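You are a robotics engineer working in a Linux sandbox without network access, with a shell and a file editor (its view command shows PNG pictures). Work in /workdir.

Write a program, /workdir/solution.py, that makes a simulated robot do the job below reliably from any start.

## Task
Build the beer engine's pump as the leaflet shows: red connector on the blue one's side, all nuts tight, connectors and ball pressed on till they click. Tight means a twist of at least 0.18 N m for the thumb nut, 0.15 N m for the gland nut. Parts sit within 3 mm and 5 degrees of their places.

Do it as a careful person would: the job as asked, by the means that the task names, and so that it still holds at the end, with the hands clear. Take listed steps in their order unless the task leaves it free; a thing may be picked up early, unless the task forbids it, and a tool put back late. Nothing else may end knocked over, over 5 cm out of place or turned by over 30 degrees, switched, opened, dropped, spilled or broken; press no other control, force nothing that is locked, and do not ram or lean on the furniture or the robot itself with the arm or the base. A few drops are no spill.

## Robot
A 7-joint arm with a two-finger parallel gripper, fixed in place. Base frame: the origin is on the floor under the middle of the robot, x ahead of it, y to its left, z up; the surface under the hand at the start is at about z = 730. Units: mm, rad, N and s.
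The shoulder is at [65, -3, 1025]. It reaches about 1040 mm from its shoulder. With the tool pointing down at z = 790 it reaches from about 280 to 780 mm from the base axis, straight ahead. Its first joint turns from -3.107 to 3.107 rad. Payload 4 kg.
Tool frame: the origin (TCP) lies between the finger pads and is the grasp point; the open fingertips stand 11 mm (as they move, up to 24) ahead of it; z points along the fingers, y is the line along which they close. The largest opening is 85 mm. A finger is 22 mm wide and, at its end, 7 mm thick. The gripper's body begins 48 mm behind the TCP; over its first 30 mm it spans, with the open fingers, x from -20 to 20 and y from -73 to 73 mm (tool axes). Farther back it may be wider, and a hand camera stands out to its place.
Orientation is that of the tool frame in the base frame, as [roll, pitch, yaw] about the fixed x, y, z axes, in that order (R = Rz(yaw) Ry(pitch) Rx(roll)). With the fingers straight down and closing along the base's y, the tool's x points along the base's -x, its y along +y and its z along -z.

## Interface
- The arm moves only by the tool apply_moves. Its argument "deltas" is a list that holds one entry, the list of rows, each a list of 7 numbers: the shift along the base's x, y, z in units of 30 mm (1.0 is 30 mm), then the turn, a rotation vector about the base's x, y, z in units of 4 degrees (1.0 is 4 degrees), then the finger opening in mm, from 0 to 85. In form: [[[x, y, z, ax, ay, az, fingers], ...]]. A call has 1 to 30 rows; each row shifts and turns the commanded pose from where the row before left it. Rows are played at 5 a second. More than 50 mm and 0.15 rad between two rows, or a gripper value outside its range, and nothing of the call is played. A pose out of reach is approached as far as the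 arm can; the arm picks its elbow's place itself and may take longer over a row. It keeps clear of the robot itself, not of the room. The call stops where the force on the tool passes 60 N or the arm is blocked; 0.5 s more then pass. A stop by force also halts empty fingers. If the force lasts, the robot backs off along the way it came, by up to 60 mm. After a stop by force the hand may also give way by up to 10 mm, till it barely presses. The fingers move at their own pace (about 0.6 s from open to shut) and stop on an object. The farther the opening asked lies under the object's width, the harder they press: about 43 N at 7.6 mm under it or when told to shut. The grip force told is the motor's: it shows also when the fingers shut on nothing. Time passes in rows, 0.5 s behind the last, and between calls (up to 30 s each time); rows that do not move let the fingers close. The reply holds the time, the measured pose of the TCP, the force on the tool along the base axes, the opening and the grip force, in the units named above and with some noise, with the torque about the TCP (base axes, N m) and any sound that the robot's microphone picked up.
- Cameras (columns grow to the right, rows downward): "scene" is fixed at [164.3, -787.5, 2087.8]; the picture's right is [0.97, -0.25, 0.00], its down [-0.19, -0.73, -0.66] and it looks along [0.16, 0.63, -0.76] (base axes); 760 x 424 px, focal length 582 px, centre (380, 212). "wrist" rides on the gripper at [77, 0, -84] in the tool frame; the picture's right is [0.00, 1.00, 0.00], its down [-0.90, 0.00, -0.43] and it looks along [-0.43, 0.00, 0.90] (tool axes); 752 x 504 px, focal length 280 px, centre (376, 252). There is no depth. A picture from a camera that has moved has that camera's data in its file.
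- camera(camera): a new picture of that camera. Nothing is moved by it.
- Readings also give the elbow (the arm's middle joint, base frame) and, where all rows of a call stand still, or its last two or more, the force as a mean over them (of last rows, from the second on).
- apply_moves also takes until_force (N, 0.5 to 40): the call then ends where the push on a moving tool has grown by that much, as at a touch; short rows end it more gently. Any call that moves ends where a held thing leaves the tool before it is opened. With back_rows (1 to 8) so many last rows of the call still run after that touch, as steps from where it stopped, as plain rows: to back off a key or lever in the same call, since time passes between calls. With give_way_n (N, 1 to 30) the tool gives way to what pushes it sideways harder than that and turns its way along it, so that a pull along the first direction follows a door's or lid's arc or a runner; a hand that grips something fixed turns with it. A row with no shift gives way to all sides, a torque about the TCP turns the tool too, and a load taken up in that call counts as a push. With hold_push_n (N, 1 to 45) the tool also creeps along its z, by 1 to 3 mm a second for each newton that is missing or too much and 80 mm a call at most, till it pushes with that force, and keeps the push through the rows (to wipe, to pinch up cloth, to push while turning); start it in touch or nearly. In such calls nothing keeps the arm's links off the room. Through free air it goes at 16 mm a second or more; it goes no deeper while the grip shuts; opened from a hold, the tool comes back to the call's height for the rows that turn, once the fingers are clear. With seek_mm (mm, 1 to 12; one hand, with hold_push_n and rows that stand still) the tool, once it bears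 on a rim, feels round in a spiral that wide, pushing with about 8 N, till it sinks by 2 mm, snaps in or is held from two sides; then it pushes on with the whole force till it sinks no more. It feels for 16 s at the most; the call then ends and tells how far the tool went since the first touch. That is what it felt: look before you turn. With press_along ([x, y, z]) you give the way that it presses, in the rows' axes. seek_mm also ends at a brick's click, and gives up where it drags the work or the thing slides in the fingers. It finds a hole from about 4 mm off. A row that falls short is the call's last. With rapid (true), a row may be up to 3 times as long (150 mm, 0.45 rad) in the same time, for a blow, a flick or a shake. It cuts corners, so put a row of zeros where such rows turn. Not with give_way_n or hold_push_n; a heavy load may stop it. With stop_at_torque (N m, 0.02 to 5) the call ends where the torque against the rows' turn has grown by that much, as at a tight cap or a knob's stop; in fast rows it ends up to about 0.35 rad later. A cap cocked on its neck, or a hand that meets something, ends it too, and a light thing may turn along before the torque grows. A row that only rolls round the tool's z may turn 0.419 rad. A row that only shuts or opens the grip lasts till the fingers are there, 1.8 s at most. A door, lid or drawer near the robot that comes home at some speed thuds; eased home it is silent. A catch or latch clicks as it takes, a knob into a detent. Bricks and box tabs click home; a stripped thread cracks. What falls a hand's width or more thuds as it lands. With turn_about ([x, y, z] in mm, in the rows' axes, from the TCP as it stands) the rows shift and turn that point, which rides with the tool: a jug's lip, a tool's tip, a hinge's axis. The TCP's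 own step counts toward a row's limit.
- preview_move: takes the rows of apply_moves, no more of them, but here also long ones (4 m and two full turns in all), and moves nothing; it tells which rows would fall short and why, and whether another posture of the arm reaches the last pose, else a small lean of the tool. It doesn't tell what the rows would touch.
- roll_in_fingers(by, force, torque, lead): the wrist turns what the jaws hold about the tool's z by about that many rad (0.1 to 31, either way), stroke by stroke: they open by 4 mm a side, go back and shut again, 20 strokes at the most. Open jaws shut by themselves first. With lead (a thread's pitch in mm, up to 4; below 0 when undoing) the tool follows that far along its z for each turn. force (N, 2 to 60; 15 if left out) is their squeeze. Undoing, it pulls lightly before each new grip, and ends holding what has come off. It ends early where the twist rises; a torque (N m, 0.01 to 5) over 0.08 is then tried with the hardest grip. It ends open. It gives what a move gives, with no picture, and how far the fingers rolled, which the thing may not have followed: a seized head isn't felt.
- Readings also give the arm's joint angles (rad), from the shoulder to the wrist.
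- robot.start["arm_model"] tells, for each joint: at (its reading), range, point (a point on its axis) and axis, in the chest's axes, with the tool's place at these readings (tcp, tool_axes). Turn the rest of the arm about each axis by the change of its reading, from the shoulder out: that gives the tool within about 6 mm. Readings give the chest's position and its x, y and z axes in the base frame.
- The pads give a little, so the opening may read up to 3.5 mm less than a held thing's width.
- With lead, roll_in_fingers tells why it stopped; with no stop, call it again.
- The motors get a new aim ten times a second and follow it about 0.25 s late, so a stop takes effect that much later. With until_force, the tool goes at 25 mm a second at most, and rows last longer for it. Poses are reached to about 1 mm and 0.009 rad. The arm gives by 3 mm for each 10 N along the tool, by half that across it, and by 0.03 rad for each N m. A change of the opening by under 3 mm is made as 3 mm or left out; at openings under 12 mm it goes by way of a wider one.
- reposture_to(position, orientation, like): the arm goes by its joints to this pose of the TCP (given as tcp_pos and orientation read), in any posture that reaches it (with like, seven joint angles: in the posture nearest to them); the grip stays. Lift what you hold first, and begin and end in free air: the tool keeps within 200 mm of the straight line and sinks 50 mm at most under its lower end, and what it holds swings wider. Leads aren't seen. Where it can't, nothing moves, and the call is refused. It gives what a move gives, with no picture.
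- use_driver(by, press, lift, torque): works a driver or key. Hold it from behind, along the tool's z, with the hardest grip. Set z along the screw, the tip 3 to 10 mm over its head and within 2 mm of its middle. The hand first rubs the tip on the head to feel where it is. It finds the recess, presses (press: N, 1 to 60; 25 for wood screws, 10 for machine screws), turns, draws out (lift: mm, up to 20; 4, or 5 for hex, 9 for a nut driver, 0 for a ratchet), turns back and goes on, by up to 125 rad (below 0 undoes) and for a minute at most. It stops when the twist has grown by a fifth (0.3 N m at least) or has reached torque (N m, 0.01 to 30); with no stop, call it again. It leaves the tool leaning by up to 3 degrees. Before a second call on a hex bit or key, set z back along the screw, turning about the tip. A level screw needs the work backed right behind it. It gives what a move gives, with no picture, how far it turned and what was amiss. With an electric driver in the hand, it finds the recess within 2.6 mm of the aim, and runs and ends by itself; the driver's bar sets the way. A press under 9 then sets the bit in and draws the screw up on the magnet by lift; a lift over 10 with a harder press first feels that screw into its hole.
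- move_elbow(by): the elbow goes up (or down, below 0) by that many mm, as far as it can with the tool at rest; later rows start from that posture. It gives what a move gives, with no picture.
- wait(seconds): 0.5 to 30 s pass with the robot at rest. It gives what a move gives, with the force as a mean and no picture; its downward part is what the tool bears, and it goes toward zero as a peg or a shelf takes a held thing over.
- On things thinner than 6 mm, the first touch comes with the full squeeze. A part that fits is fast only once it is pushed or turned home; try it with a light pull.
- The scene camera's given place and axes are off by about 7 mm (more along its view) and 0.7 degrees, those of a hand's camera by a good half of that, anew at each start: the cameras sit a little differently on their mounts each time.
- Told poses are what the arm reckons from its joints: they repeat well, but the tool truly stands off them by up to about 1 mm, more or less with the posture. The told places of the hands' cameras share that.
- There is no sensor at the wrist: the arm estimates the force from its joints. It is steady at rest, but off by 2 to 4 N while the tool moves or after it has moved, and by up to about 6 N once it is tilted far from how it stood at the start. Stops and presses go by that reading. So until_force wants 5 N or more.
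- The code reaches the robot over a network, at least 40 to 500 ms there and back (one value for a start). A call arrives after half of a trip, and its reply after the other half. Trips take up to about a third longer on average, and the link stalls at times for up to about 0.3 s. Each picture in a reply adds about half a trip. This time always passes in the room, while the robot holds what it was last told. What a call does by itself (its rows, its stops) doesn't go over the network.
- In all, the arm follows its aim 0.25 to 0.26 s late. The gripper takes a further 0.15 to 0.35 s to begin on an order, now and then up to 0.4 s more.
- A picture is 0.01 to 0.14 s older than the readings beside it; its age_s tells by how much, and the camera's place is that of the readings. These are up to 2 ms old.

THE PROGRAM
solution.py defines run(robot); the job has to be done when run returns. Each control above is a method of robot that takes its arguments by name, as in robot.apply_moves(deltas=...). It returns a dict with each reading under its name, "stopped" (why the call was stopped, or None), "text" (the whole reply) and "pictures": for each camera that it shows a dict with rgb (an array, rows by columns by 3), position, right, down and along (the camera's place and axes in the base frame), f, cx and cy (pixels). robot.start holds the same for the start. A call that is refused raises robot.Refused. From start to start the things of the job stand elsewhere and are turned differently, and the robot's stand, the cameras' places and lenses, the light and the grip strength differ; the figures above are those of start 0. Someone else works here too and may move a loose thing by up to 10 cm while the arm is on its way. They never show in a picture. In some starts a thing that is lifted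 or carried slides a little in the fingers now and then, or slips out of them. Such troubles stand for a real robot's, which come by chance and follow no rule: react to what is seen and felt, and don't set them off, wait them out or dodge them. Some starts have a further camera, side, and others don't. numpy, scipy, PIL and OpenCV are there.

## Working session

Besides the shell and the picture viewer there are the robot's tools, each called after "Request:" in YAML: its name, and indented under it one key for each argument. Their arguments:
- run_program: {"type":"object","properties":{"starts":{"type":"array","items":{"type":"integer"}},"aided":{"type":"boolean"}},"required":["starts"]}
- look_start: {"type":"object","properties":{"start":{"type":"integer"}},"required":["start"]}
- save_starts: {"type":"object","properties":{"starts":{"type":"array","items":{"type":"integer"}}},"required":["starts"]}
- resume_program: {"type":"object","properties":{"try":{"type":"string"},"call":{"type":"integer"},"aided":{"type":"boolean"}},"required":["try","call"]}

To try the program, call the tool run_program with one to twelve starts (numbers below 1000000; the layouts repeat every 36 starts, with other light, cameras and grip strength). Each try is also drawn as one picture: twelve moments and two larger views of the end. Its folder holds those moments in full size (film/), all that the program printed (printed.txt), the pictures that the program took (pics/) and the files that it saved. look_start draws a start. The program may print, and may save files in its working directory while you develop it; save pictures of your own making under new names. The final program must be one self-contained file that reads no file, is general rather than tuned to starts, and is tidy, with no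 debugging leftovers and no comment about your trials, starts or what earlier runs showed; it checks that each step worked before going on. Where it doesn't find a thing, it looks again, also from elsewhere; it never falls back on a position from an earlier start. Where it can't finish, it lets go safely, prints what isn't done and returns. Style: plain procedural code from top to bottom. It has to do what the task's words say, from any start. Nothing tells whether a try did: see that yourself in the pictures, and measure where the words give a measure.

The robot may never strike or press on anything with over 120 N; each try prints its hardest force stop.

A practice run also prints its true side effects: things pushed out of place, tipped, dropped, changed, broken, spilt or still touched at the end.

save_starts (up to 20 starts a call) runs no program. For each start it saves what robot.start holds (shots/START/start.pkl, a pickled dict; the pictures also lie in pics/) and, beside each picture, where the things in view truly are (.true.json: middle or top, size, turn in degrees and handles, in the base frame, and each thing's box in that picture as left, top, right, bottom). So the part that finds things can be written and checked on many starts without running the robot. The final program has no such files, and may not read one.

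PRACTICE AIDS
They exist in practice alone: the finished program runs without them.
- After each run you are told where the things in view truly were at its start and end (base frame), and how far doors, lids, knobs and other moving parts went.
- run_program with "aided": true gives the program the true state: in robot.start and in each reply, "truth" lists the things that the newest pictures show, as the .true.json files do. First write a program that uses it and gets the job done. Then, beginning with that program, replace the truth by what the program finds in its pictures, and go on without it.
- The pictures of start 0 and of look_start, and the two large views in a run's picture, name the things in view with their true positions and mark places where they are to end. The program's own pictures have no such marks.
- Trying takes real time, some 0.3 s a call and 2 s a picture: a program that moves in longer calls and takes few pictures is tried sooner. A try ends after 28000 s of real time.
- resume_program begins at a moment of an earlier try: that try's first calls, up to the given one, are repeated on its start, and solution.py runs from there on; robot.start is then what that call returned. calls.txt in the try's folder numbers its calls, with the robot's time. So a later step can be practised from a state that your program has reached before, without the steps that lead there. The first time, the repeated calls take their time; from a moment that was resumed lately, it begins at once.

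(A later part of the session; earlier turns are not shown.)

Request:
run_program:
  starts: [40,58,61,60,71,41,52,65,67,45,47,38]
  aided: true

```text
start 40: the program ran to its end; ended at 135 s after 118 calls; force stops 0; side effects: none; picture: runs/016_start40/film.png
truly, at the start (base frame, mm): pump base middle [536.0, 424.0, 808.0], turned 132.0 degrees; foot valve middle [391.0, 464.0, 743.0], turned -154.0 degrees; bottom seal middle [389.0, 187.0, 734.0], turned -167.0 degrees; pump barrel middle [588.0, 238.0, 777.0], turned 66.0 degrees; piston middle [364.0, 335.0, 810.0], turned -173.0 degrees; flap valve middle [236.0, 339.0, 736.0], turned -110.0 degrees; top seal middle [250.0, 459.0, 734.0], turned 8.0 degrees; top block middle [773.0, 266.0, 747.0], turned -50.0 degrees; gland seal middle [775.0, -52.0, 734.0], turned -63.0 degrees; thumb nut middle [694.0, -106.0, 737.0], turned -85.0 degrees; thumb nut middle [609.0, 130.0, 737.0], turned 51.0 degrees; thumb nut middle [463.0, 332.0, 737.0], turned -53.0 degrees; thumb nut middle [836.0, 187.0, 737.0], turned -67.0 degrees; gland nut middle [741.0, 56.0, 741.0], turned 129.0 degrees; rod ball middle [857.0, 121.0, 739.0], turned -128.0 degrees; inlet connector middle [700.0, 169.0, 739.0], turned 28.0 degrees
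truly, at the end (base frame, mm): pump base middle [536.0, 424.0, 808.0], turned 132.0 degrees; foot valve middle [391.0, 464.0, 743.0], turned -154.0 degrees; bottom seal middle [389.0, 187.0, 734.0], turned -167.0 degrees; pump barrel middle [588.0, 238.0, 777.0], turned 66.0 degrees; piston middle [364.0, 335.0, 810.0], turned -173.0 degrees; flap valve middle [236.0, 339.0, 736.0], turned -110.0 degrees; top seal middle [250.0, 459.0, 734.0], turned 8.0 degrees; top block middle [773.0, 266.0, 747.0], turned -50.0 degrees; gland seal middle [775.0, -52.0, 734.0], turned -63.0 degrees; thumb nut middle [694.0, -106.0, 737.0], turned -85.0 degrees; thumb nut middle [609.0, 130.0, 737.0], turned 51.0 degrees; thumb nut middle [463.0, 332.0, 737.0], turned -53.0 degrees; thumb nut middle [836.0, 187.0, 737.0], turned -67.0 degrees; gland nut middle [741.0, 56.0, 741.0], turned 129.0 degrees; rod ball middle [857.0, 121.0, 739.0], turned -128.0 degrees; inlet connector middle [700.0, 169.0, 739.0], turned 28.0 degrees

start 58: the program ran to its end; ended at 142 s after 109 calls; force stops 0; side effects: none; picture: runs/016_start58/film.png
truly, at the start (base frame, mm): pump base middle [581.0, 90.0, 808.0], turned 86.0 degrees; foot valve middle [293.0, 23.0, 743.0], turned 158.0 degrees; bottom seal middle [405.0, 158.0, 734.0], turned 59.0 degrees; pump barrel middle [576.0, 282.0, 777.0], turned -127.0 degrees; piston middle [430.0, 443.0, 810.0], turned -111.0 degrees; flap valve middle [694.0, 353.0, 736.0], turned -43.0 degrees; top seal middle [341.0, 287.0, 734.0], turned -108.0 degrees; top block middle [403.0, -271.0, 747.0], turned 126.0 degrees; gland seal middle [344.0, -94.0, 734.0], turned 88.0 degrees; thumb nut middle [275.0, 122.0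, 737.0], turned -25.0 degrees; thumb nut middle [402.0, 42.0, 737.0], turned -87.0 degrees; thumb nut middle [399.0, -133.0, 737.0], turned 78.0 degrees; thumb nut middle [490.0, -426.0, 737.0], turned -99.0 degrees; gland nut middle [642.0, -38.0, 741.0], turned -59.0 degrees; rod ball middle [520.0, -21.0, 739.0], turned 79.0 degrees; inlet connector middle [524.0, -68.0, 739.0], turned 95.0 degrees
truly, at the end (base frame, mm): pump base middle [581.0, 90.0, 808.0], turned 86.0 degrees; foot valve middle [293.0, 23.0, 743.0], turned 158.0 degrees; bottom seal middle [405.0, 158.0, 734.0], turned 59.0 degrees; piston middle [430.0, 443.0, 810.0], turned -111.0 degrees; top block middle [403.0, -271.0, 747.0], turned 126.0 degrees; gland seal middle [344.0, -94.0, 734.0], turned 88.0 degrees; thumb nut middle [275.0, 122.0, 737.0], turned -25.0 degrees; thumb nut middle [402.0, 42.0, 737.0], turned -87.0 degrees; thumb nut middle [399.0, -133.0, 737.0], turned 78.0 degrees; thumb nut middle [490.0, -426.0, 737.0], turned -99.0 degrees; gland nut middle [642.0, -38.0, 741.0], turned -59.0 degrees; rod ball middle [520.0, -21.0, 739.0], turned 79.0 degrees; inlet connector middle [524.0, -68.0, 739.0], turned 95.0 degrees; outlet connector middle [584.0, -208.0, 739.0], turned 56.0 degrees; pump spares carton middle [850.0, -440.0, 780.0], turned -97.0 degrees

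start 61: the program ran to its end; ended at 71 s after 39 calls; force stops 0; side effects: none; picture: runs/016_start61/film.png
truly, at the start (base frame, mm): pump base middle [524.0, 540.0, 808.0], turned -140.0 degrees; foot valve middle [386.0, 640.0, 743.0], turned 2.0 degrees; bottom seal middle [208.0, 642.0, 734.0], turned 41.0 degrees; pump barrel middle [194.0, 542.0, 777.0], turned 136.0 degrees; piston middle [283.0, 422.0, 810.0], turned -173.0 degrees; flap valve middle [284.0, 619.0, 736.0], turned 120.0 degrees; top seal middle [415.0, 394.0, 734.0], turned 109.0 degrees; top block middle [796.0, 210.0, 747.0], turned -142.0 degrees; gland seal middle [645.0, 417.0, 734.0], turned -54.0 degrees; thumb nut middle [437.0, 686.0, 737.0], turned 59.0 degrees; thumb nut middle [330.0, 546.0, 737.0], turned -133.0 degrees; thumb nut middle [681.0, 372.0, 737.0], turned 74.0 degrees; thumb nut middle [435.0, 254.0, 737.0], turned 162.0 degrees; gland nut middle [539.0, 187.0, 741.0], turned -138.0 degrees; rod ball middle [639.0, 100.0, 739.0], turned 103.0 degrees; inlet connector middle [550.0, 343.0, 739.0], turned 160.0 degrees
truly, at the end (base frame, mm): pump base middle [524.0, 540.0, 808.0], turned -140.0 degrees; foot valve middle [386.0, 640.0, 743.0], turned 2.0 degrees; bottom seal middle [208.0, 642.0, 734.0], turned 41.0 degrees; pump barrel middle [194.0, 542.0, 777.0], turned 136.0 degrees; piston middle [283.0, 422.0, 810.0], turned -173.0 degrees; flap valve middle [284.0, 619.0, 736.0], turned 120.0 degrees; top seal middle [415.0, 394.0, 734.0], turned 109.0 degrees; top block middle [796.0, 210.0, 747.0], turned -142.0 degrees; gland seal middle [645.0, 417.0, 734.0], turned -54.0 degrees; thumb nut middle [437.0, 686.0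, 737.0], turned 59.0 degrees; thumb nut middle [330.0, 546.0, 737.0], turned -133.0 degrees; thumb nut middle [681.0, 372.0, 737.0], turned 74.0 degrees; thumb nut middle [435.0, 254.0, 737.0], turned 162.0 degrees; gland nut middle [539.0, 187.0, 741.0], turned -138.0 degrees; rod ball middle [639.0, 100.0, 739.0], turned 103.0 degrees; inlet connector middle [550.0, 343.0, 739.0], turned 160.0 degrees

start 60: the program ran to its end; ended at 157 s after 125 calls; force stops 0; side effects: none; picture: runs/016_start60/film.png
truly, at the start (base frame, mm): pump base middle [578.0, -122.0, 808.0], turned -92.0 degrees; foot valve middle [533.0, 304.0, 743.0], turned 109.0 degrees; bottom seal middle [320.0, 375.0, 734.0], turned -119.0 degrees; pump barrel middle [491.0, 130.0, 777.0], turned -128.0 degrees; piston middle [468.0, 307.0, 810.0], turned -135.0 degrees; flap valve middle [436.0, 25.0, 736.0], turned -123.0 degrees; top seal middle [397.0, 145.0, 734.0], turned -72.0 degrees; top block middle [601.0, -299.0, 747.0], turned 84.0 degrees; gland seal middle [346.0, -305.0, 734.0], turned 117.0 degrees; thumb nut middle [447.0, -40.0, 737.0], turned 139.0 degrees; thumb nut middle [492.0, -427.0, 737.0], turned 75.0 degrees; thumb nut middle [444.0, -239.0, 737.0], turned -56.0 degrees; thumb nut middle [540.0, -440.0, 737.0], turned -113.0 degrees; gland nut middle [516.0, 52.0, 741.0], turned -66.0 degrees; rod ball middle [368.0, -110.0, 739.0], turned -55.0 degrees; inlet connector middle [644.0, -420.0, 739.0], turned 105.0 degrees
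truly, at the end (base frame, mm): pump base middle [578.0, -122.0, 808.0], turned -92.0 degrees; bottom seal middle [320.0, 375.0, 734.0], turned -119.0 degrees; flap valve middle [436.0, 25.0, 736.0], turned -123.0 degrees; top block middle [601.0, -299.0, 747.0], turned 84.0 degrees; gland seal middle [346.0, -305.0, 734.0], turned 117.0 degrees; thumb nut middle [447.0, -40.0, 737.0], turned 139.0 degrees; thumb nut middle [492.0, -427.0, 737.0], turned 75.0 degrees; thumb nut middle [444.0, -239.0, 737.0], turned -56.0 degrees; thumb nut middle [540.0, -440.0, 737.0], turned -113.0 degrees; rod ball middle [368.0, -110.0, 739.0], turned -55.0 degrees; inlet connector middle [644.0, -420.0, 739.0], turned 105.0 degrees; outlet connector middle [302.0, -225.0, 739.0], turned 17.0 degrees

start 71: the program ran to its end; ended at 156 s after 119 calls; force stops 0; side effects: none; picture: runs/016_start71/film.png
truly, at the start (base frame, mm): pump base middle [652.0, 58.0, 808.0], turned -174.0 degrees; foot valve middle [482.0, 271.0, 743.0], turned -68.0 degrees; bottom seal middle [387.0, 233.0, 734.0], turned -139.0 degrees; pump barrel middle [503.0, 214.0, 777.0], turned -83.0 degrees; piston middle [663.0, 296.0, 810.0], turned -14.0 degrees; flap valve middle [758.0, 244.0, 736.0], turned -98.0 degrees; top seal middle [589.0, 465.0, 734.0], turned 52.0 degrees; top block middle [663.0, -359.0, 747.0], turned 143.0 degrees; gland seal middle [713.0, -74.0, 734.0], turned -136.0 degrees; thumb nut middle [377.0, 78.0, 737.0], turned -57.0 degrees; thumb nut middle [538.0, -247.0, 737.0], turned 126.0 degrees; thumb nut middle [604.0, -167.0, 737.0], turned -176.0 degrees; thumb nut middle [622.0, -246.0, 737.0], turned -160.0 degrees; gland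 nut middle [472.0, -147.0, 741.0], turned -178.0 degrees; rod ball middle [518.0, -373.0, 739.0], turned -178.0 degrees; inlet connector middle [449.0, -264.0, 739.0], turned -133.0 degrees
truly, at the end (base frame, mm): pump base middle [652.0, 58.0, 808.0], turned -174.0 degrees; foot valve middle [482.0, 271.0, 743.0], turned -68.0 degrees; bottom seal middle [387.0, 233.0, 734.0], turned -139.0 degrees; pump barrel middle [503.0, 214.0, 777.0], turned -83.0 degrees; piston middle [663.0, 296.0, 810.0], turned -14.0 degrees; flap valve middle [758.0, 244.0, 736.0], turned -98.0 degrees; top block middle [663.0, -359.0, 747.0], turned 143.0 degrees; gland seal middle [713.0, -74.0, 734.0], turned -136.0 degrees; thumb nut middle [377.0, 78.0, 737.0], turned -57.0 degrees; thumb nut middle [538.0, -247.0, 737.0], turned 126.0 degrees; thumb nut middle [604.0, -167.0, 737.0], turned -176.0 degrees; thumb nut middle [622.0, -246.0, 737.0], turned -160.0 degrees; gland nut middle [472.0, -147.0, 741.0], turned -178.0 degrees; rod ball middle [518.0, -373.0, 739.0], turned -178.0 degrees; inlet connector middle [449.0, -264.0, 739.0], turned -133.0 degrees; outlet connector middle [473.0, -329.0, 739.0], turned -90.0 degrees

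start 41: the program ran to its end; ended at 65 s after 39 calls; force stops 0; side effects: none; picture: runs/016_start41/film.png
truly, at the start (base frame, mm): pump base middle [479.0, 523.0, 808.0], turned -58.0 degrees; foot valve middle [447.0, 169.0, 743.0], turned -59.0 degrees; bottom seal middle [145.0, 441.0, 734.0], turned 26.0 degrees; pump barrel middle [52.0, 612.0, 777.0], turned 80.0 degrees; piston middle [325.0, 853.0, 810.0], turned -78.0 degrees; flap valve middle [287.0, 547.0, 736.0], turned 159.0 degrees; top seal middle [173.0, 590.0, 734.0], turned -112.0 degrees; top block middle [616.0, 310.0, 747.0], turned 46.0 degrees; gland seal middle [556.0, 171.0, 734.0], turned 41.0 degrees; thumb nut middle [545.0, 226.0, 737.0], turned 20.0 degrees; thumb nut middle [499.0, 298.0, 737.0], turned -18.0 degrees; thumb nut middle [744.0, 390.0, 737.0], turned -49.0 degrees; thumb nut middle [488.0, 75.0, 737.0], turned -20.0 degrees; gland nut middle [574.0, 417.0, 741.0], turned 87.0 degrees; rod ball middle [491.0, 143.0, 739.0], turned 151.0 degrees; inlet connector middle [294.0, 340.0, 739.0], turned -128.0 degrees
truly, at the end (base frame, mm): pump base middle [479.0, 523.0, 808.0], turned -58.0 degrees; foot valve middle [447.0, 169.0, 743.0], turned -59.0 degrees; bottom seal middle [145.0, 441.0, 734.0], turned 26.0 degrees; pump barrel middle [52.0, 612.0, 777.0], turned 80.0 degrees; piston middle [325.0, 853.0, 810.0], turned -78.0 degrees; flap valve middle [287.0, 547.0, 736.0], turned 159.0 degrees; top seal middle [173.0, 590.0, 734.0], turned -112.0 degrees; top block middle [616.0, 310.0, 747.0], turned 46.0 degrees; gland seal middle [556.0, 171.0, 734.0], turned 41.0 degrees; thumb nut middle [545.0, 226.0, 737.0],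 turned 20.0 degrees; thumb nut middle [499.0, 298.0, 737.0], turned -18.0 degrees; thumb nut middle [744.0, 390.0, 737.0], turned -49.0 degrees; thumb nut middle [488.0, 75.0, 737.0], turned -20.0 degrees; gland nut middle [574.0, 417.0, 741.0], turned 87.0 degrees; rod ball middle [491.0, 143.0, 739.0], turned 151.0 degrees; inlet connector middle [294.0, 340.0, 739.0], turned -128.0 degrees

start 52: the program ran to its end; ended at 64 s after 39 calls; force stops 0; side effects: none; picture: runs/016_start52/film.png
truly, at the start (base frame, mm): pump base middle [431.0, 443.0, 808.0], turned -143.0 degrees; foot valve middle [469.0, 179.0, 743.0], turned -130.0 degrees; bottom seal middle [292.0, 655.0, 734.0], turned -159.0 degrees; pump barrel middle [519.0, 575.0, 777.0], turned 132.0 degrees; piston middle [421.0, 619.0, 810.0], turned 61.0 degrees; flap valve middle [184.0, 513.0, 736.0], turned -175.0 degrees; top seal middle [108.0, 712.0, 734.0], turned 149.0 degrees; top block middle [816.0, 377.0, 747.0], turned 61.0 degrees; gland seal middle [716.0, 31.0, 734.0], turned 73.0 degrees; thumb nut middle [585.0, 116.0, 737.0], turned -134.0 degrees; thumb nut middle [794.0, 157.0, 737.0], turned 115.0 degrees; thumb nut middle [762.0, 199.0, 737.0], turned -47.0 degrees; thumb nut middle [499.0, 302.0, 737.0], turned 139.0 degrees; gland nut middle [644.0, 43.0, 741.0], turned 147.0 degrees; rod ball middle [645.0, 250.0, 739.0], turned 159.0 degrees; inlet connector middle [700.0, 228.0, 739.0], turned -132.0 degrees
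truly, at the end (base frame, mm): pump base middle [431.0, 443.0, 808.0], turned -143.0 degrees; foot valve middle [469.0, 179.0, 743.0], turned -130.0 degrees; bottom seal middle [292.0, 655.0, 734.0], turned -159.0 degrees; pump barrel middle [519.0, 575.0, 777.0], turned 132.0 degrees; piston middle [421.0, 619.0, 810.0], turned 61.0 degrees; flap valve middle [184.0, 513.0, 736.0], turned -175.0 degrees; top seal middle [108.0, 712.0, 734.0], turned 149.0 degrees; top block middle [816.0, 377.0, 747.0], turned 61.0 degrees; thumb nut middle [585.0, 116.0, 737.0], turned -134.0 degrees; thumb nut middle [794.0, 157.0, 737.0], turned 115.0 degrees; thumb nut middle [762.0, 199.0, 737.0], turned -47.0 degrees; thumb nut middle [499.0, 302.0, 737.0], turned 139.0 degrees; gland nut middle [644.0, 43.0, 741.0], turned 147.0 degrees; rod ball middle [645.0, 250.0, 739.0], turned 159.0 degrees; inlet connector middle [700.0, 228.0, 739.0], turned -132.0 degrees; outlet connector middle [603.0, 189.0, 739.0], turned -32.0 degrees

start 65: the program ran to its end; ended at 57 s after 39 calls; force stops 0; side effects: none; picture: runs/016_start65/film.png
truly, at the start (base frame, mm): pump base middle [432.0, 413.0, 808.0], turned 126.0 degrees; foot valve middle [154.0, 379.0, 743.0], turned -173.0 degrees; bottom seal middle [99.0, 466.0, 734.0], turned -90.0 degrees; pump barrel middle [297.0, 317.0, 777.0], turned -56.0 degrees; piston middle [130.0, 700.0, 810.0], turned 28.0 degrees; flap valve middle [376.0, 668.0, 736.0], turned 69.0 degrees; top seal middle [217.0, 530.0, 734.0], turned -29.0 degrees; top block middle [609.0, 241.0, 747.0], turned -126.0 degrees; gland seal middle [272.0, 254.0, 734.0], turned 142.0 degrees; thumb nut middle [447.0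, 98.0, 737.0], turned -32.0 degrees; thumb nut middle [315.0, 235.0, 737.0], turned 27.0 degrees; thumb nut middle [738.0, 53.0, 737.0], turned 79.0 degrees; thumb nut middle [686.0, 298.0, 737.0], turned 59.0 degrees; gland nut middle [679.0, 158.0, 741.0], turned 27.0 degrees; rod ball middle [518.0, 173.0, 739.0], turned -153.0 degrees; inlet connector middle [541.0, 116.0, 739.0], turned -154.0 degrees
truly, at the end (base frame, mm): pump base middle [432.0, 413.0, 808.0], turned 126.0 degrees; foot valve middle [154.0, 379.0, 743.0], turned -173.0 degrees; bottom seal middle [99.0, 466.0, 734.0], turned -90.0 degrees; pump barrel middle [297.0, 317.0, 777.0], turned -56.0 degrees; piston middle [130.0, 700.0, 810.0], turned 28.0 degrees; flap valve middle [376.0, 668.0, 736.0], turned 69.0 degrees; top seal middle [217.0, 530.0, 734.0], turned -29.0 degrees; top block middle [609.0, 241.0, 747.0], turned -126.0 degrees; gland seal middle [272.0, 254.0, 734.0], turned 142.0 degrees; thumb nut middle [447.0, 98.0, 737.0], turned -32.0 degrees; thumb nut middle [315.0, 235.0, 737.0], turned 27.0 degrees; thumb nut middle [738.0, 53.0, 737.0], turned 79.0 degrees; thumb nut middle [686.0, 298.0, 737.0], turned 59.0 degrees; gland nut middle [679.0, 158.0, 741.0], turned 27.0 degrees; rod ball middle [518.0, 173.0, 739.0], turned -153.0 degrees; inlet connector middle [541.0, 116.0, 739.0], turned -154.0 degrees

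start 67: the program ran to its end; ended at 147 s after 120 calls; force stops 0; side effects: none; picture: runs/016_start67/film.png
truly, at the start (base frame, mm): pump base middle [489.0, 429.0, 808.0], turned 126.0 degrees; foot valve middle [168.0, 477.0, 743.0], turned 136.0 degrees; bottom seal middle [83.0, 614.0, 734.0], turned -145.0 degrees; pump barrel middle [284.0, 433.0, 777.0], turned 164.0 degrees; piston middle [150.0, 714.0, 810.0], turned -75.0 degrees; flap valve middle [419.0, 647.0, 736.0], turned -71.0 degrees; top seal middle [336.0, 580.0, 734.0], turned 75.0 degrees; top block middle [713.0, 322.0, 747.0], turned -96.0 degrees; gland seal middle [326.0, 361.0, 734.0], turned 40.0 degrees; thumb nut middle [635.0, 46.0, 737.0], turned -149.0 degrees; thumb nut middle [407.0, 312.0, 737.0], turned 55.0 degrees; thumb nut middle [530.0, 195.0, 737.0], turned -158.0 degrees; thumb nut middle [787.0, 84.0, 737.0], turned -36.0 degrees; gland nut middle [813.0, 203.0, 741.0], turned 10.0 degrees; rod ball middle [397.0, 236.0, 739.0], turned 5.0 degrees; inlet connector middle [502.0, 245.0, 739.0], turned -126.0 degrees
truly, at the end (base frame, mm): pump base middle [489.0, 429.0, 808.0], turned 126.0 degrees; foot valve middle [168.0, 477.0, 743.0], turned 136.0 degrees; bottom seal middle [83.0, 614.0, 734.0], turned -145.0 degrees; pump barrel middle [284.0, 433.0, 777.0], turned 164.0 degrees; piston middle [150.0, 714.0, 810.0], turned -75.0 degrees; flap valve middle [419.0, 647.0, 736.0], turned -71.0 degrees; top seal middle [336.0, 580.0, 734.0], turned 75.0 degrees; top block middle [713.0, 322.0, 747.0], turned -96.0 degrees; gland seal middle [326.0, 361.0, 734.0], turned 40.0 degrees; thumb nut middle [635.0, 46.0, 737.0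], turned -149.0 degrees; thumb nut middle [407.0, 312.0, 737.0], turned 55.0 degrees; thumb nut middle [530.0, 195.0, 737.0], turned -158.0 degrees; thumb nut middle [787.0, 84.0, 737.0], turned -36.0 degrees; gland nut middle [813.0, 203.0, 741.0], turned 10.0 degrees; rod ball middle [397.0, 236.0, 739.0], turned 5.0 degrees; inlet connector middle [502.0, 245.0, 739.0], turned -126.0 degrees

start 45: the program ran to its end; ended at 175 s after 121 calls; force stops 0; side effects: none; picture: runs/016_start45/film.png
truly, at the start (base frame, mm): pump base middle [423.0, -79.0, 808.0], turned 102.0 degrees; foot valve middle [623.0, 239.0, 743.0], turned -37.0 degrees; bottom seal middle [408.0, 185.0, 734.0], turned -180.0 degrees; pump barrel middle [640.0, 59.0, 777.0], turned -104.0 degrees; piston middle [575.0, -56.0, 810.0], turned -45.0 degrees; flap valve middle [541.0, 53.0, 736.0], turned 176.0 degrees; top seal middle [345.0, 357.0, 734.0], turned -121.0 degrees; top block middle [647.0, -191.0, 747.0], turned 179.0 degrees; gland seal middle [415.0, 61.0, 734.0], turned -137.0 degrees; thumb nut middle [426.0, -225.0, 737.0], turned 138.0 degrees; thumb nut middle [563.0, -150.0, 737.0], turned 174.0 degrees; thumb nut middle [622.0, -444.0, 737.0], turned 161.0 degrees; thumb nut middle [329.0, -237.0, 737.0], turned 145.0 degrees; gland nut middle [420.0, -382.0, 741.0], turned 70.0 degrees; rod ball middle [600.0, -384.0, 739.0], turned 49.0 degrees; inlet connector middle [309.0, -291.0, 739.0], turned -115.0 degrees
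truly, at the end (base frame, mm): pump base middle [423.0, -79.0, 808.0], turned 102.0 degrees; foot valve middle [623.0, 239.0, 743.0], turned -37.0 degrees; bottom seal middle [408.0, 185.0, 734.0], turned -180.0 degrees; pump barrel middle [640.0, 59.0, 777.0], turned -104.0 degrees; piston middle [575.0, -56.0, 810.0], turned -45.0 degrees; flap valve middle [541.0, 53.0, 736.0], turned 176.0 degrees; top seal middle [345.0, 357.0, 734.0], turned -121.0 degrees; top block middle [647.0, -191.0, 747.0], turned 179.0 degrees; thumb nut middle [426.0, -225.0, 737.0], turned 138.0 degrees; thumb nut middle [563.0, -150.0, 737.0], turned 174.0 degrees; thumb nut middle [622.0, -444.0, 737.0], turned 161.0 degrees; thumb nut middle [329.0, -237.0, 737.0], turned 145.0 degrees; gland nut middle [420.0, -382.0, 741.0], turned 70.0 degrees; rod ball middle [600.0, -384.0, 739.0], turned 49.0 degrees; inlet connector middle [309.0, -291.0, 739.0], turned -115.0 degrees; outlet connector middle [525.0, -333.0, 739.0], turned -136.0 degrees

start 47: the program ran to its end; ended at 63 s after 39 calls; force stops 0; side effects: none; picture: runs/016_start47/film.png
truly, at the start (base frame, mm): pump base middle [347.0, 407.0, 808.0], turned -47.0 degrees; foot valve middle [131.0, 449.0, 743.0], turned 59.0 degrees; bottom seal middle [276.0, 557.0, 734.0], turned -86.0 degrees; pump barrel middle [419.0, 761.0, 777.0], turned 42.0 degrees; piston middle [45.0, 588.0, 810.0], turned -117.0 degrees; flap valve middle [109.0, 506.0, 736.0], turned -82.0 degrees; top seal middle [242.0, 678.0, 734.0], turned -149.0 degrees; top block middle [454.0, 591.0, 747.0], turned -153.0 degrees; gland seal middle [412.0, 175.0, 734.0], turned 137.0 degrees; thumb nut middle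 [184.0, 402.0, 737.0], turned -73.0 degrees; thumb nut middle [525.0, 477.0, 737.0], turned 113.0 degrees; thumb nut middle [615.0, 65.0, 737.0], turned 155.0 degrees; thumb nut middle [656.0, 118.0, 737.0], turned -11.0 degrees; gland nut middle [773.0, 283.0, 741.0], turned -115.0 degrees; rod ball middle [306.0, 260.0, 739.0], turned 139.0 degrees; inlet connector middle [560.0, -5.0, 739.0], turned 81.0 degrees
truly, at the end (base frame, mm): pump base middle [347.0, 407.0, 808.0], turned -47.0 degrees; foot valve middle [131.0, 449.0, 743.0], turned 59.0 degrees; bottom seal middle [276.0, 557.0, 734.0], turned -86.0 degrees; pump barrel middle [419.0, 761.0, 777.0], turned 42.0 degrees; piston middle [45.0, 588.0, 810.0], turned -117.0 degrees; flap valve middle [109.0, 506.0, 736.0], turned -82.0 degrees; top seal middle [242.0, 678.0, 734.0], turned -149.0 degrees; top block middle [454.0, 591.0, 747.0], turned -153.0 degrees; gland seal middle [412.0, 175.0, 734.0], turned 137.0 degrees; thumb nut middle [184.0, 402.0, 737.0], turned -73.0 degrees; thumb nut middle [525.0, 477.0, 737.0], turned 113.0 degrees; thumb nut middle [615.0, 65.0, 737.0], turned 155.0 degrees; thumb nut middle [656.0, 118.0, 737.0], turned -11.0 degrees; gland nut middle [773.0, 283.0, 741.0], turned -115.0 degrees; rod ball middle [306.0, 260.0, 739.0], turned 139.0 degrees; inlet connector middle [560.0, -5.0, 739.0], turned 81.0 degrees

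start 38: the program ran to its end; ended at 61 s after 40 calls; force stops 0; side effects: none; picture: runs/016_start38/film.png
truly, at the start (base frame, mm): pump base middle [519.0, 467.0, 808.0], turned 26.0 degrees; foot valve middle [432.0, 378.0, 743.0], turned 25.0 degrees; bottom seal middle [267.0, 421.0, 734.0], turned 83.0 degrees; pump barrel middle [244.0, 683.0, 777.0], turned 98.0 degrees; piston middle [277.0, 544.0, 810.0], turned -99.0 degrees; flap valve middle [394.0, 609.0, 736.0], turned 34.0 degrees; top seal middle [148.0, 523.0, 734.0], turned -171.0 degrees; top block middle [632.0, 301.0, 747.0], turned 144.0 degrees; gland seal middle [596.0, 159.0, 734.0], turned -30.0 degrees; thumb nut middle [825.0, 92.0, 737.0], turned 142.0 degrees; thumb nut middle [802.0, 6.0, 737.0], turned -155.0 degrees; thumb nut middle [453.0, 199.0, 737.0], turned 139.0 degrees; thumb nut middle [638.0, 71.0, 737.0], turned 165.0 degrees; gland nut middle [391.0, 340.0, 741.0], turned 81.0 degrees; rod ball middle [439.0, 149.0, 739.0], turned -152.0 degrees; inlet connector middle [731.0, 150.0, 739.0], turned 122.0 degrees
truly, at the end (base frame, mm): pump base middle [519.0, 467.0, 808.0], turned 26.0 degrees; foot valve middle [432.0, 378.0, 743.0], turned 25.0 degrees; bottom seal middle [267.0, 421.0, 734.0], turned 83.0 degrees; pump barrel middle [244.0, 683.0, 777.0], turned 98.0 degrees; piston middle [277.0, 544.0, 810.0], turned -99.0 degrees; flap valve middle [394.0, 609.0, 736.0], turned 34.0 degrees; top seal middle [148.0, 523.0, 734.0], turned -171.0 degrees; top block middle [632.0, 301.0, 747.0], turned 144.0 degrees; gland seal middle [596.0, 159.0, 734.0], turned -30.0 degrees; thumb nut middle [453.0, 199.0, 737.0],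 turned 139.0 degrees; thumb nut middle [638.0, 71.0, 737.0], turned 165.0 degrees; gland nut middle [391.0, 340.0, 741.0], turned 81.0 degrees; rod ball middle [439.0, 149.0, 739.0], turned -152.0 degrees; inlet connector middle [731.0, 150.0, 739.0], turned 122.0 degrees; outlet connector middle [823.0, 251.0, 739.0], turned -103.0 degrees
```

```bash
cd /workdir; grep -h -E "SHORT|MOVED|Trouble|Error|unreach|no grasp" -H runs/016_*/out.txt | cut -c1-200
```

```text
runs/016_start38/out.txt:SHORT [-1.91  2.52  1.  ] 0.004697631216234372 time: 53.7
runs/016_start38/out.txt:SHORT [13.21  1.9   0.2 ] 0.06076636905689029 time: 58.6
runs/016_start38/out.txt:SHORT [14.01  1.8  -0.2 ] 0.06290781572265793 time: 59.4
runs/016_start38/out.txt:SHORT [ 14.21   1.7  -29.4 ] 0.06290781572265793 time: 60.3
runs/016_start38/out.txt:SHORT [12.31  1.9  36.3 ] 0.05031449634501795 time: 61.2
runs/016_start38/out.txt:    raise Trouble("the arm did not get to a pose")
runs/016_start38/out.txt:<run_path>.Trouble: the arm did not get to a pose
runs/016_start41/out.txt:SHORT [33.64  7.62  0.6 ] 0.17468649001845765 time: 62.1
runs/016_start41/out.txt:SHORT [33.64  7.52  0.6 ] 0.17476608742943692 time: 62.9
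runs/016_start41/out.txt:SHORT [ 33.94   7.82 -30.  ] 0.1748352726740569 time: 63.8
runs/016_start41/out.txt:SHORT [32.54  7.92 39.1 ] 0.17476608742943692 time: 64.9
runs/016_start41/out.txt:    raise Trouble("the arm did not get to a pose")
runs/016_start41/out.txt:<run_path>.Trouble: the arm did not get to a pose
runs/016_start47/out.txt:SHORT [47.15 13.53  1.4 ] 0.2327580655413214 time: 60.5
runs/016_start47/out.txt:SHORT [47.65 13.63  1.3 ] 0.23366288391502513 time: 61.4
runs/016_start47/out.txt:SHORT [ 47.95  13.53 -30.4 ] 0.2328114040106915 time: 62.2
runs/016_start47/out.txt:SHORT [47.55 13.93 39.9 ] 0.23366288391502513 time: 63.2
runs/016_start47/out.txt:    raise Trouble("the arm did not get to a pose")
runs/016_start47/out.txt:<run_path>.Trouble: the arm did not get to a pose
runs/016_start52/out.txt:SHORT [16.23  4.68  1.2 ] 0.08777358976847571 time: 61.6
runs/016_start52/out.txt:SHORT [16.63  4.58  1.1 ] 0.08953701567388009 time: 62.5
runs/016_start52/out.txt:SHORT [ 16.83   4.68 -30.7 ] 0.08875563449131871 time: 63.3
runs/016_start52/out.txt:SHORT [16.23  4.98 38.8 ] 0.0887883128891418 time: 64.3
runs/016_start52/out.txt:    raise Trouble("the arm did not get to a pose")
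runs/016_start52/out.txt:<run_path>.Trouble: the arm did not get to a pose
runs/016_start58/out.txt:no grasp thumb nut 1
runs/016_start58/out.txt:MOVED late pump barrel
runs/016_start58/out.txt:no grasp foot valve
runs/016_start60/out.txt:SHORT [138.11 101.16   1.3 ] 0.492794128280543 time: 77.5
runs/016_start60/out.txt:SHORT [137.51 100.96   1.8 ] 0.4936126730171798 time: 78.3
runs/016_start61/out.txt:SHORT [19.3   2.83 -0.5 ] 0.09160288823030413 time: 67.7
runs/016_start61/out.txt:SHORT [19.8   2.83 -0.7 ] 0.09651301906686949 time: 68.7
runs/016_start61/out.txt:SHORT [ 19.2    2.53 -29.5 ] 0.09442772125337913 time: 69.9
runs/016_start61/out.txt:SHORT [18.8   2.63 37.8 ] 0.09651301906686949 time: 71.2
runs/016_start61/out.txt:    raise Trouble("the arm did not get to a pose")
runs/016_start61/out.txt:<run_path>.Trouble: the arm did not get to a pose
runs/016_start65/out.txt:SHORT [24.36  6.39  1.2 ] 0.12913388964133388 time: 54.8
runs/016_start65/out.txt:SHORT [16.46  4.99  0.1 ] 0.08616593065486358 time: 55.5
runs/016_start65/out.txt:SHORT [ 16.56   4.79 -67.2 ] 0.08772346332083161 time: 56.3
runs/016_start65/out.txt:SHORT [16.66  4.69  2.7 ] 0.08772346332083161 time: 57.1
runs/016_start65/out.txt:    raise Trouble("the arm did not get to a pose")
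runs/016_start65/out.txt:<run_path>.Trouble: the arm did not get to a pose
runs/016_start67/out.txt:SHORT [3.53 0.1  1.  ] 0.02161278608073025 time: 60.1
runs/016_start67/out.txt:SHORT [2.83 0.6  1.2 ] 0.028065272291629507 time: 85.0
```

```bash
cd /workdir; for s in 47 60 67; do grep -A14 -m1 SHORT runs/016_start$s/out.txt | cut -c1-250; done; grep -B3 -A3 MOVED runs/016_start58/out.txt | cut -c1-200; cat dev/kin.py | head -30
```

```text
SHORT [47.15 13.53  1.4 ] 0.2327580655413214 time: 60.5
tcp_pos: [-3.7, 292.3, 991.4]
orientation: [3.14, -0.302, 1.785]
wrist_force: [-0.3, 0.9, -1.3]
moment: [0.04, 0.16, 0.23]
gripper_width: 85.1
grip_force: 0.0
joint angles: [0.63, -0.267, -0.88, 2.22, -0.384, 0.833, 0.485]
elbow: [-29.2, -75.0, 1429.1]
out of reach, approached as far as the arm can: row 5 (row 5: the arm would meet the robot's body; short by 30.0 mm and 0.105 rad)
joints allow a turn about the tool's z of: [0.349, 0.0]
chest position: [-0.2, 0.2, 1024.8]
chest axes: [[1.0, 0.0, 0.0], [0.0, 1.0, 0.0], [0.0, 0.0, 1.0]]
SHORT [47.65 13.63  1.3 ] 0.23366288391502513 time: 61.4
tcp_pos: [-3.2, 292.4, 991.3]
SHORT [138.11 101.16   1.3 ] 0.492794128280543 time: 77.5
tcp_pos: [409.5, -340.9, 991.3]
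orientation: [-3.14, -0.304, -0.775]
wrist_force: [-1.3, 0.9, -1.1]
moment: [-0.31, -0.29, -0.04]
gripper_width: 85.1
grip_force: 0.0
joint angles: [-3.06, -0.796, -1.513, 1.737, -1.037, 1.306, 0.916]
elbow: [363.0, 36.0, 1315.0]
out of reach, approached as far as the arm can: row 2 (row 2: joint 1 at its end (1 is at the shoulder); short by 6.0 mm and 0.017 rad)
joints allow a turn about the tool's z of: [4.014, -2.094]
chest position: [-0.0, 0.1, 1024.8]
chest axes: [[1.0, 0.0, 0.0], [0.0, 1.0, 0.0], [0.0, 0.0, 1.0]]
SHORT [137.51 100.96   1.8 ] 0.4936126730171798 time: 78.3
tcp_pos: [408.9, -341.1, 991.8]
SHORT [3.53 0.1  1.  ] 0.02161278608073025 time: 60.1
tcp_pos: [-1.8, 292.9, 991.0]
orientation: [-3.141, -0.302, 1.775]
wrist_force: [0.6, -0.6, 0.1]
moment: [0.1, 0.11, 0.3]
gripper_width: 85.2
grip_force: 0.0
joint angles: [0.747, -0.232, -0.808, 2.222, -0.321, 0.805, 0.4]
elbow: [-9.1, -74.0, 1433.1]
out of reach, approached as far as the arm can: row 6 (row 6: the arm would meet the robot's body; short by 4.0 mm and 0.017 rad)
joints allow a turn about the tool's z of: [0.873, 0.0]
chest position: [-0.0, 0.1, 1024.8]
chest axes: [[1.0, 0.0, 0.0], [0.0, 1.0, 0.0], [0.0, 0.0, 1.0]]
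SHORT [2.83 0.6  1.2 ] 0.028065272291629507 time: 85.0
tcp_pos: [117.5, 678.4, 991.2]
no grasp thumb nut 1
flap valve 725.6479862853614 0.2 (np.float64(12.0), 40.67743223771877, np.float64(0.5080354603489154))
pump barrel 588.0306114480776 0 (np.float64(11.976562278149384), 78.70415274049536, np.float64(0.5235987755982988))
MOVED late pump barrel
bottom seal 379.458825170795 0 (np.float64(11.91960303226348), 48.226530057292706, np.float64(0.3490658503988659))
thumb nut 2 344.5692963686695 0 (np.float64(11.703271904109211), 13.407752714585232, np.float64(6.1086523819801535))
no grasp foot valve
import numpy as np, pickle
from scipy.spatial.transform import Rotation as Rot
def fk(m,q):
    R=np.eye(3); t=np.zeros(3); pts=[];axs=[]
    for a,p,ax,qi in zip(m['at'],m['point'],m['axis'],q):
        ax=np.array(ax)/np.linalg.norm(ax); p=np.array(p)
        pts.append(R@p+t); axs.append(R@ax)
        Ri=Rot.from_rotvec(ax*(qi-a)).as_matrix()
        t=t+R@(p-Ri@p); R=R@Ri
    return R@np.array(m['tcp'])+t,R@np.array(m['tool_axes']).T,np.array(pts),np.array(axs)
if __name__=='__main__':
  np.set_printoptions(precision=3,suppress=True)
  for s in (0,3,11):
    d=pickle.load(open(f'shots/{s}/start.pkl','rb')); m=d['arm_model']
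    p,R,P,A=fk(m,np.zeros(7)); print(p,R,P,A,sep='\n')
    print(fk(m,[0.913, 1.22, 0.276, 0.038, -0.237, 1.611, 2.943])[0]+d['chest position'])
```

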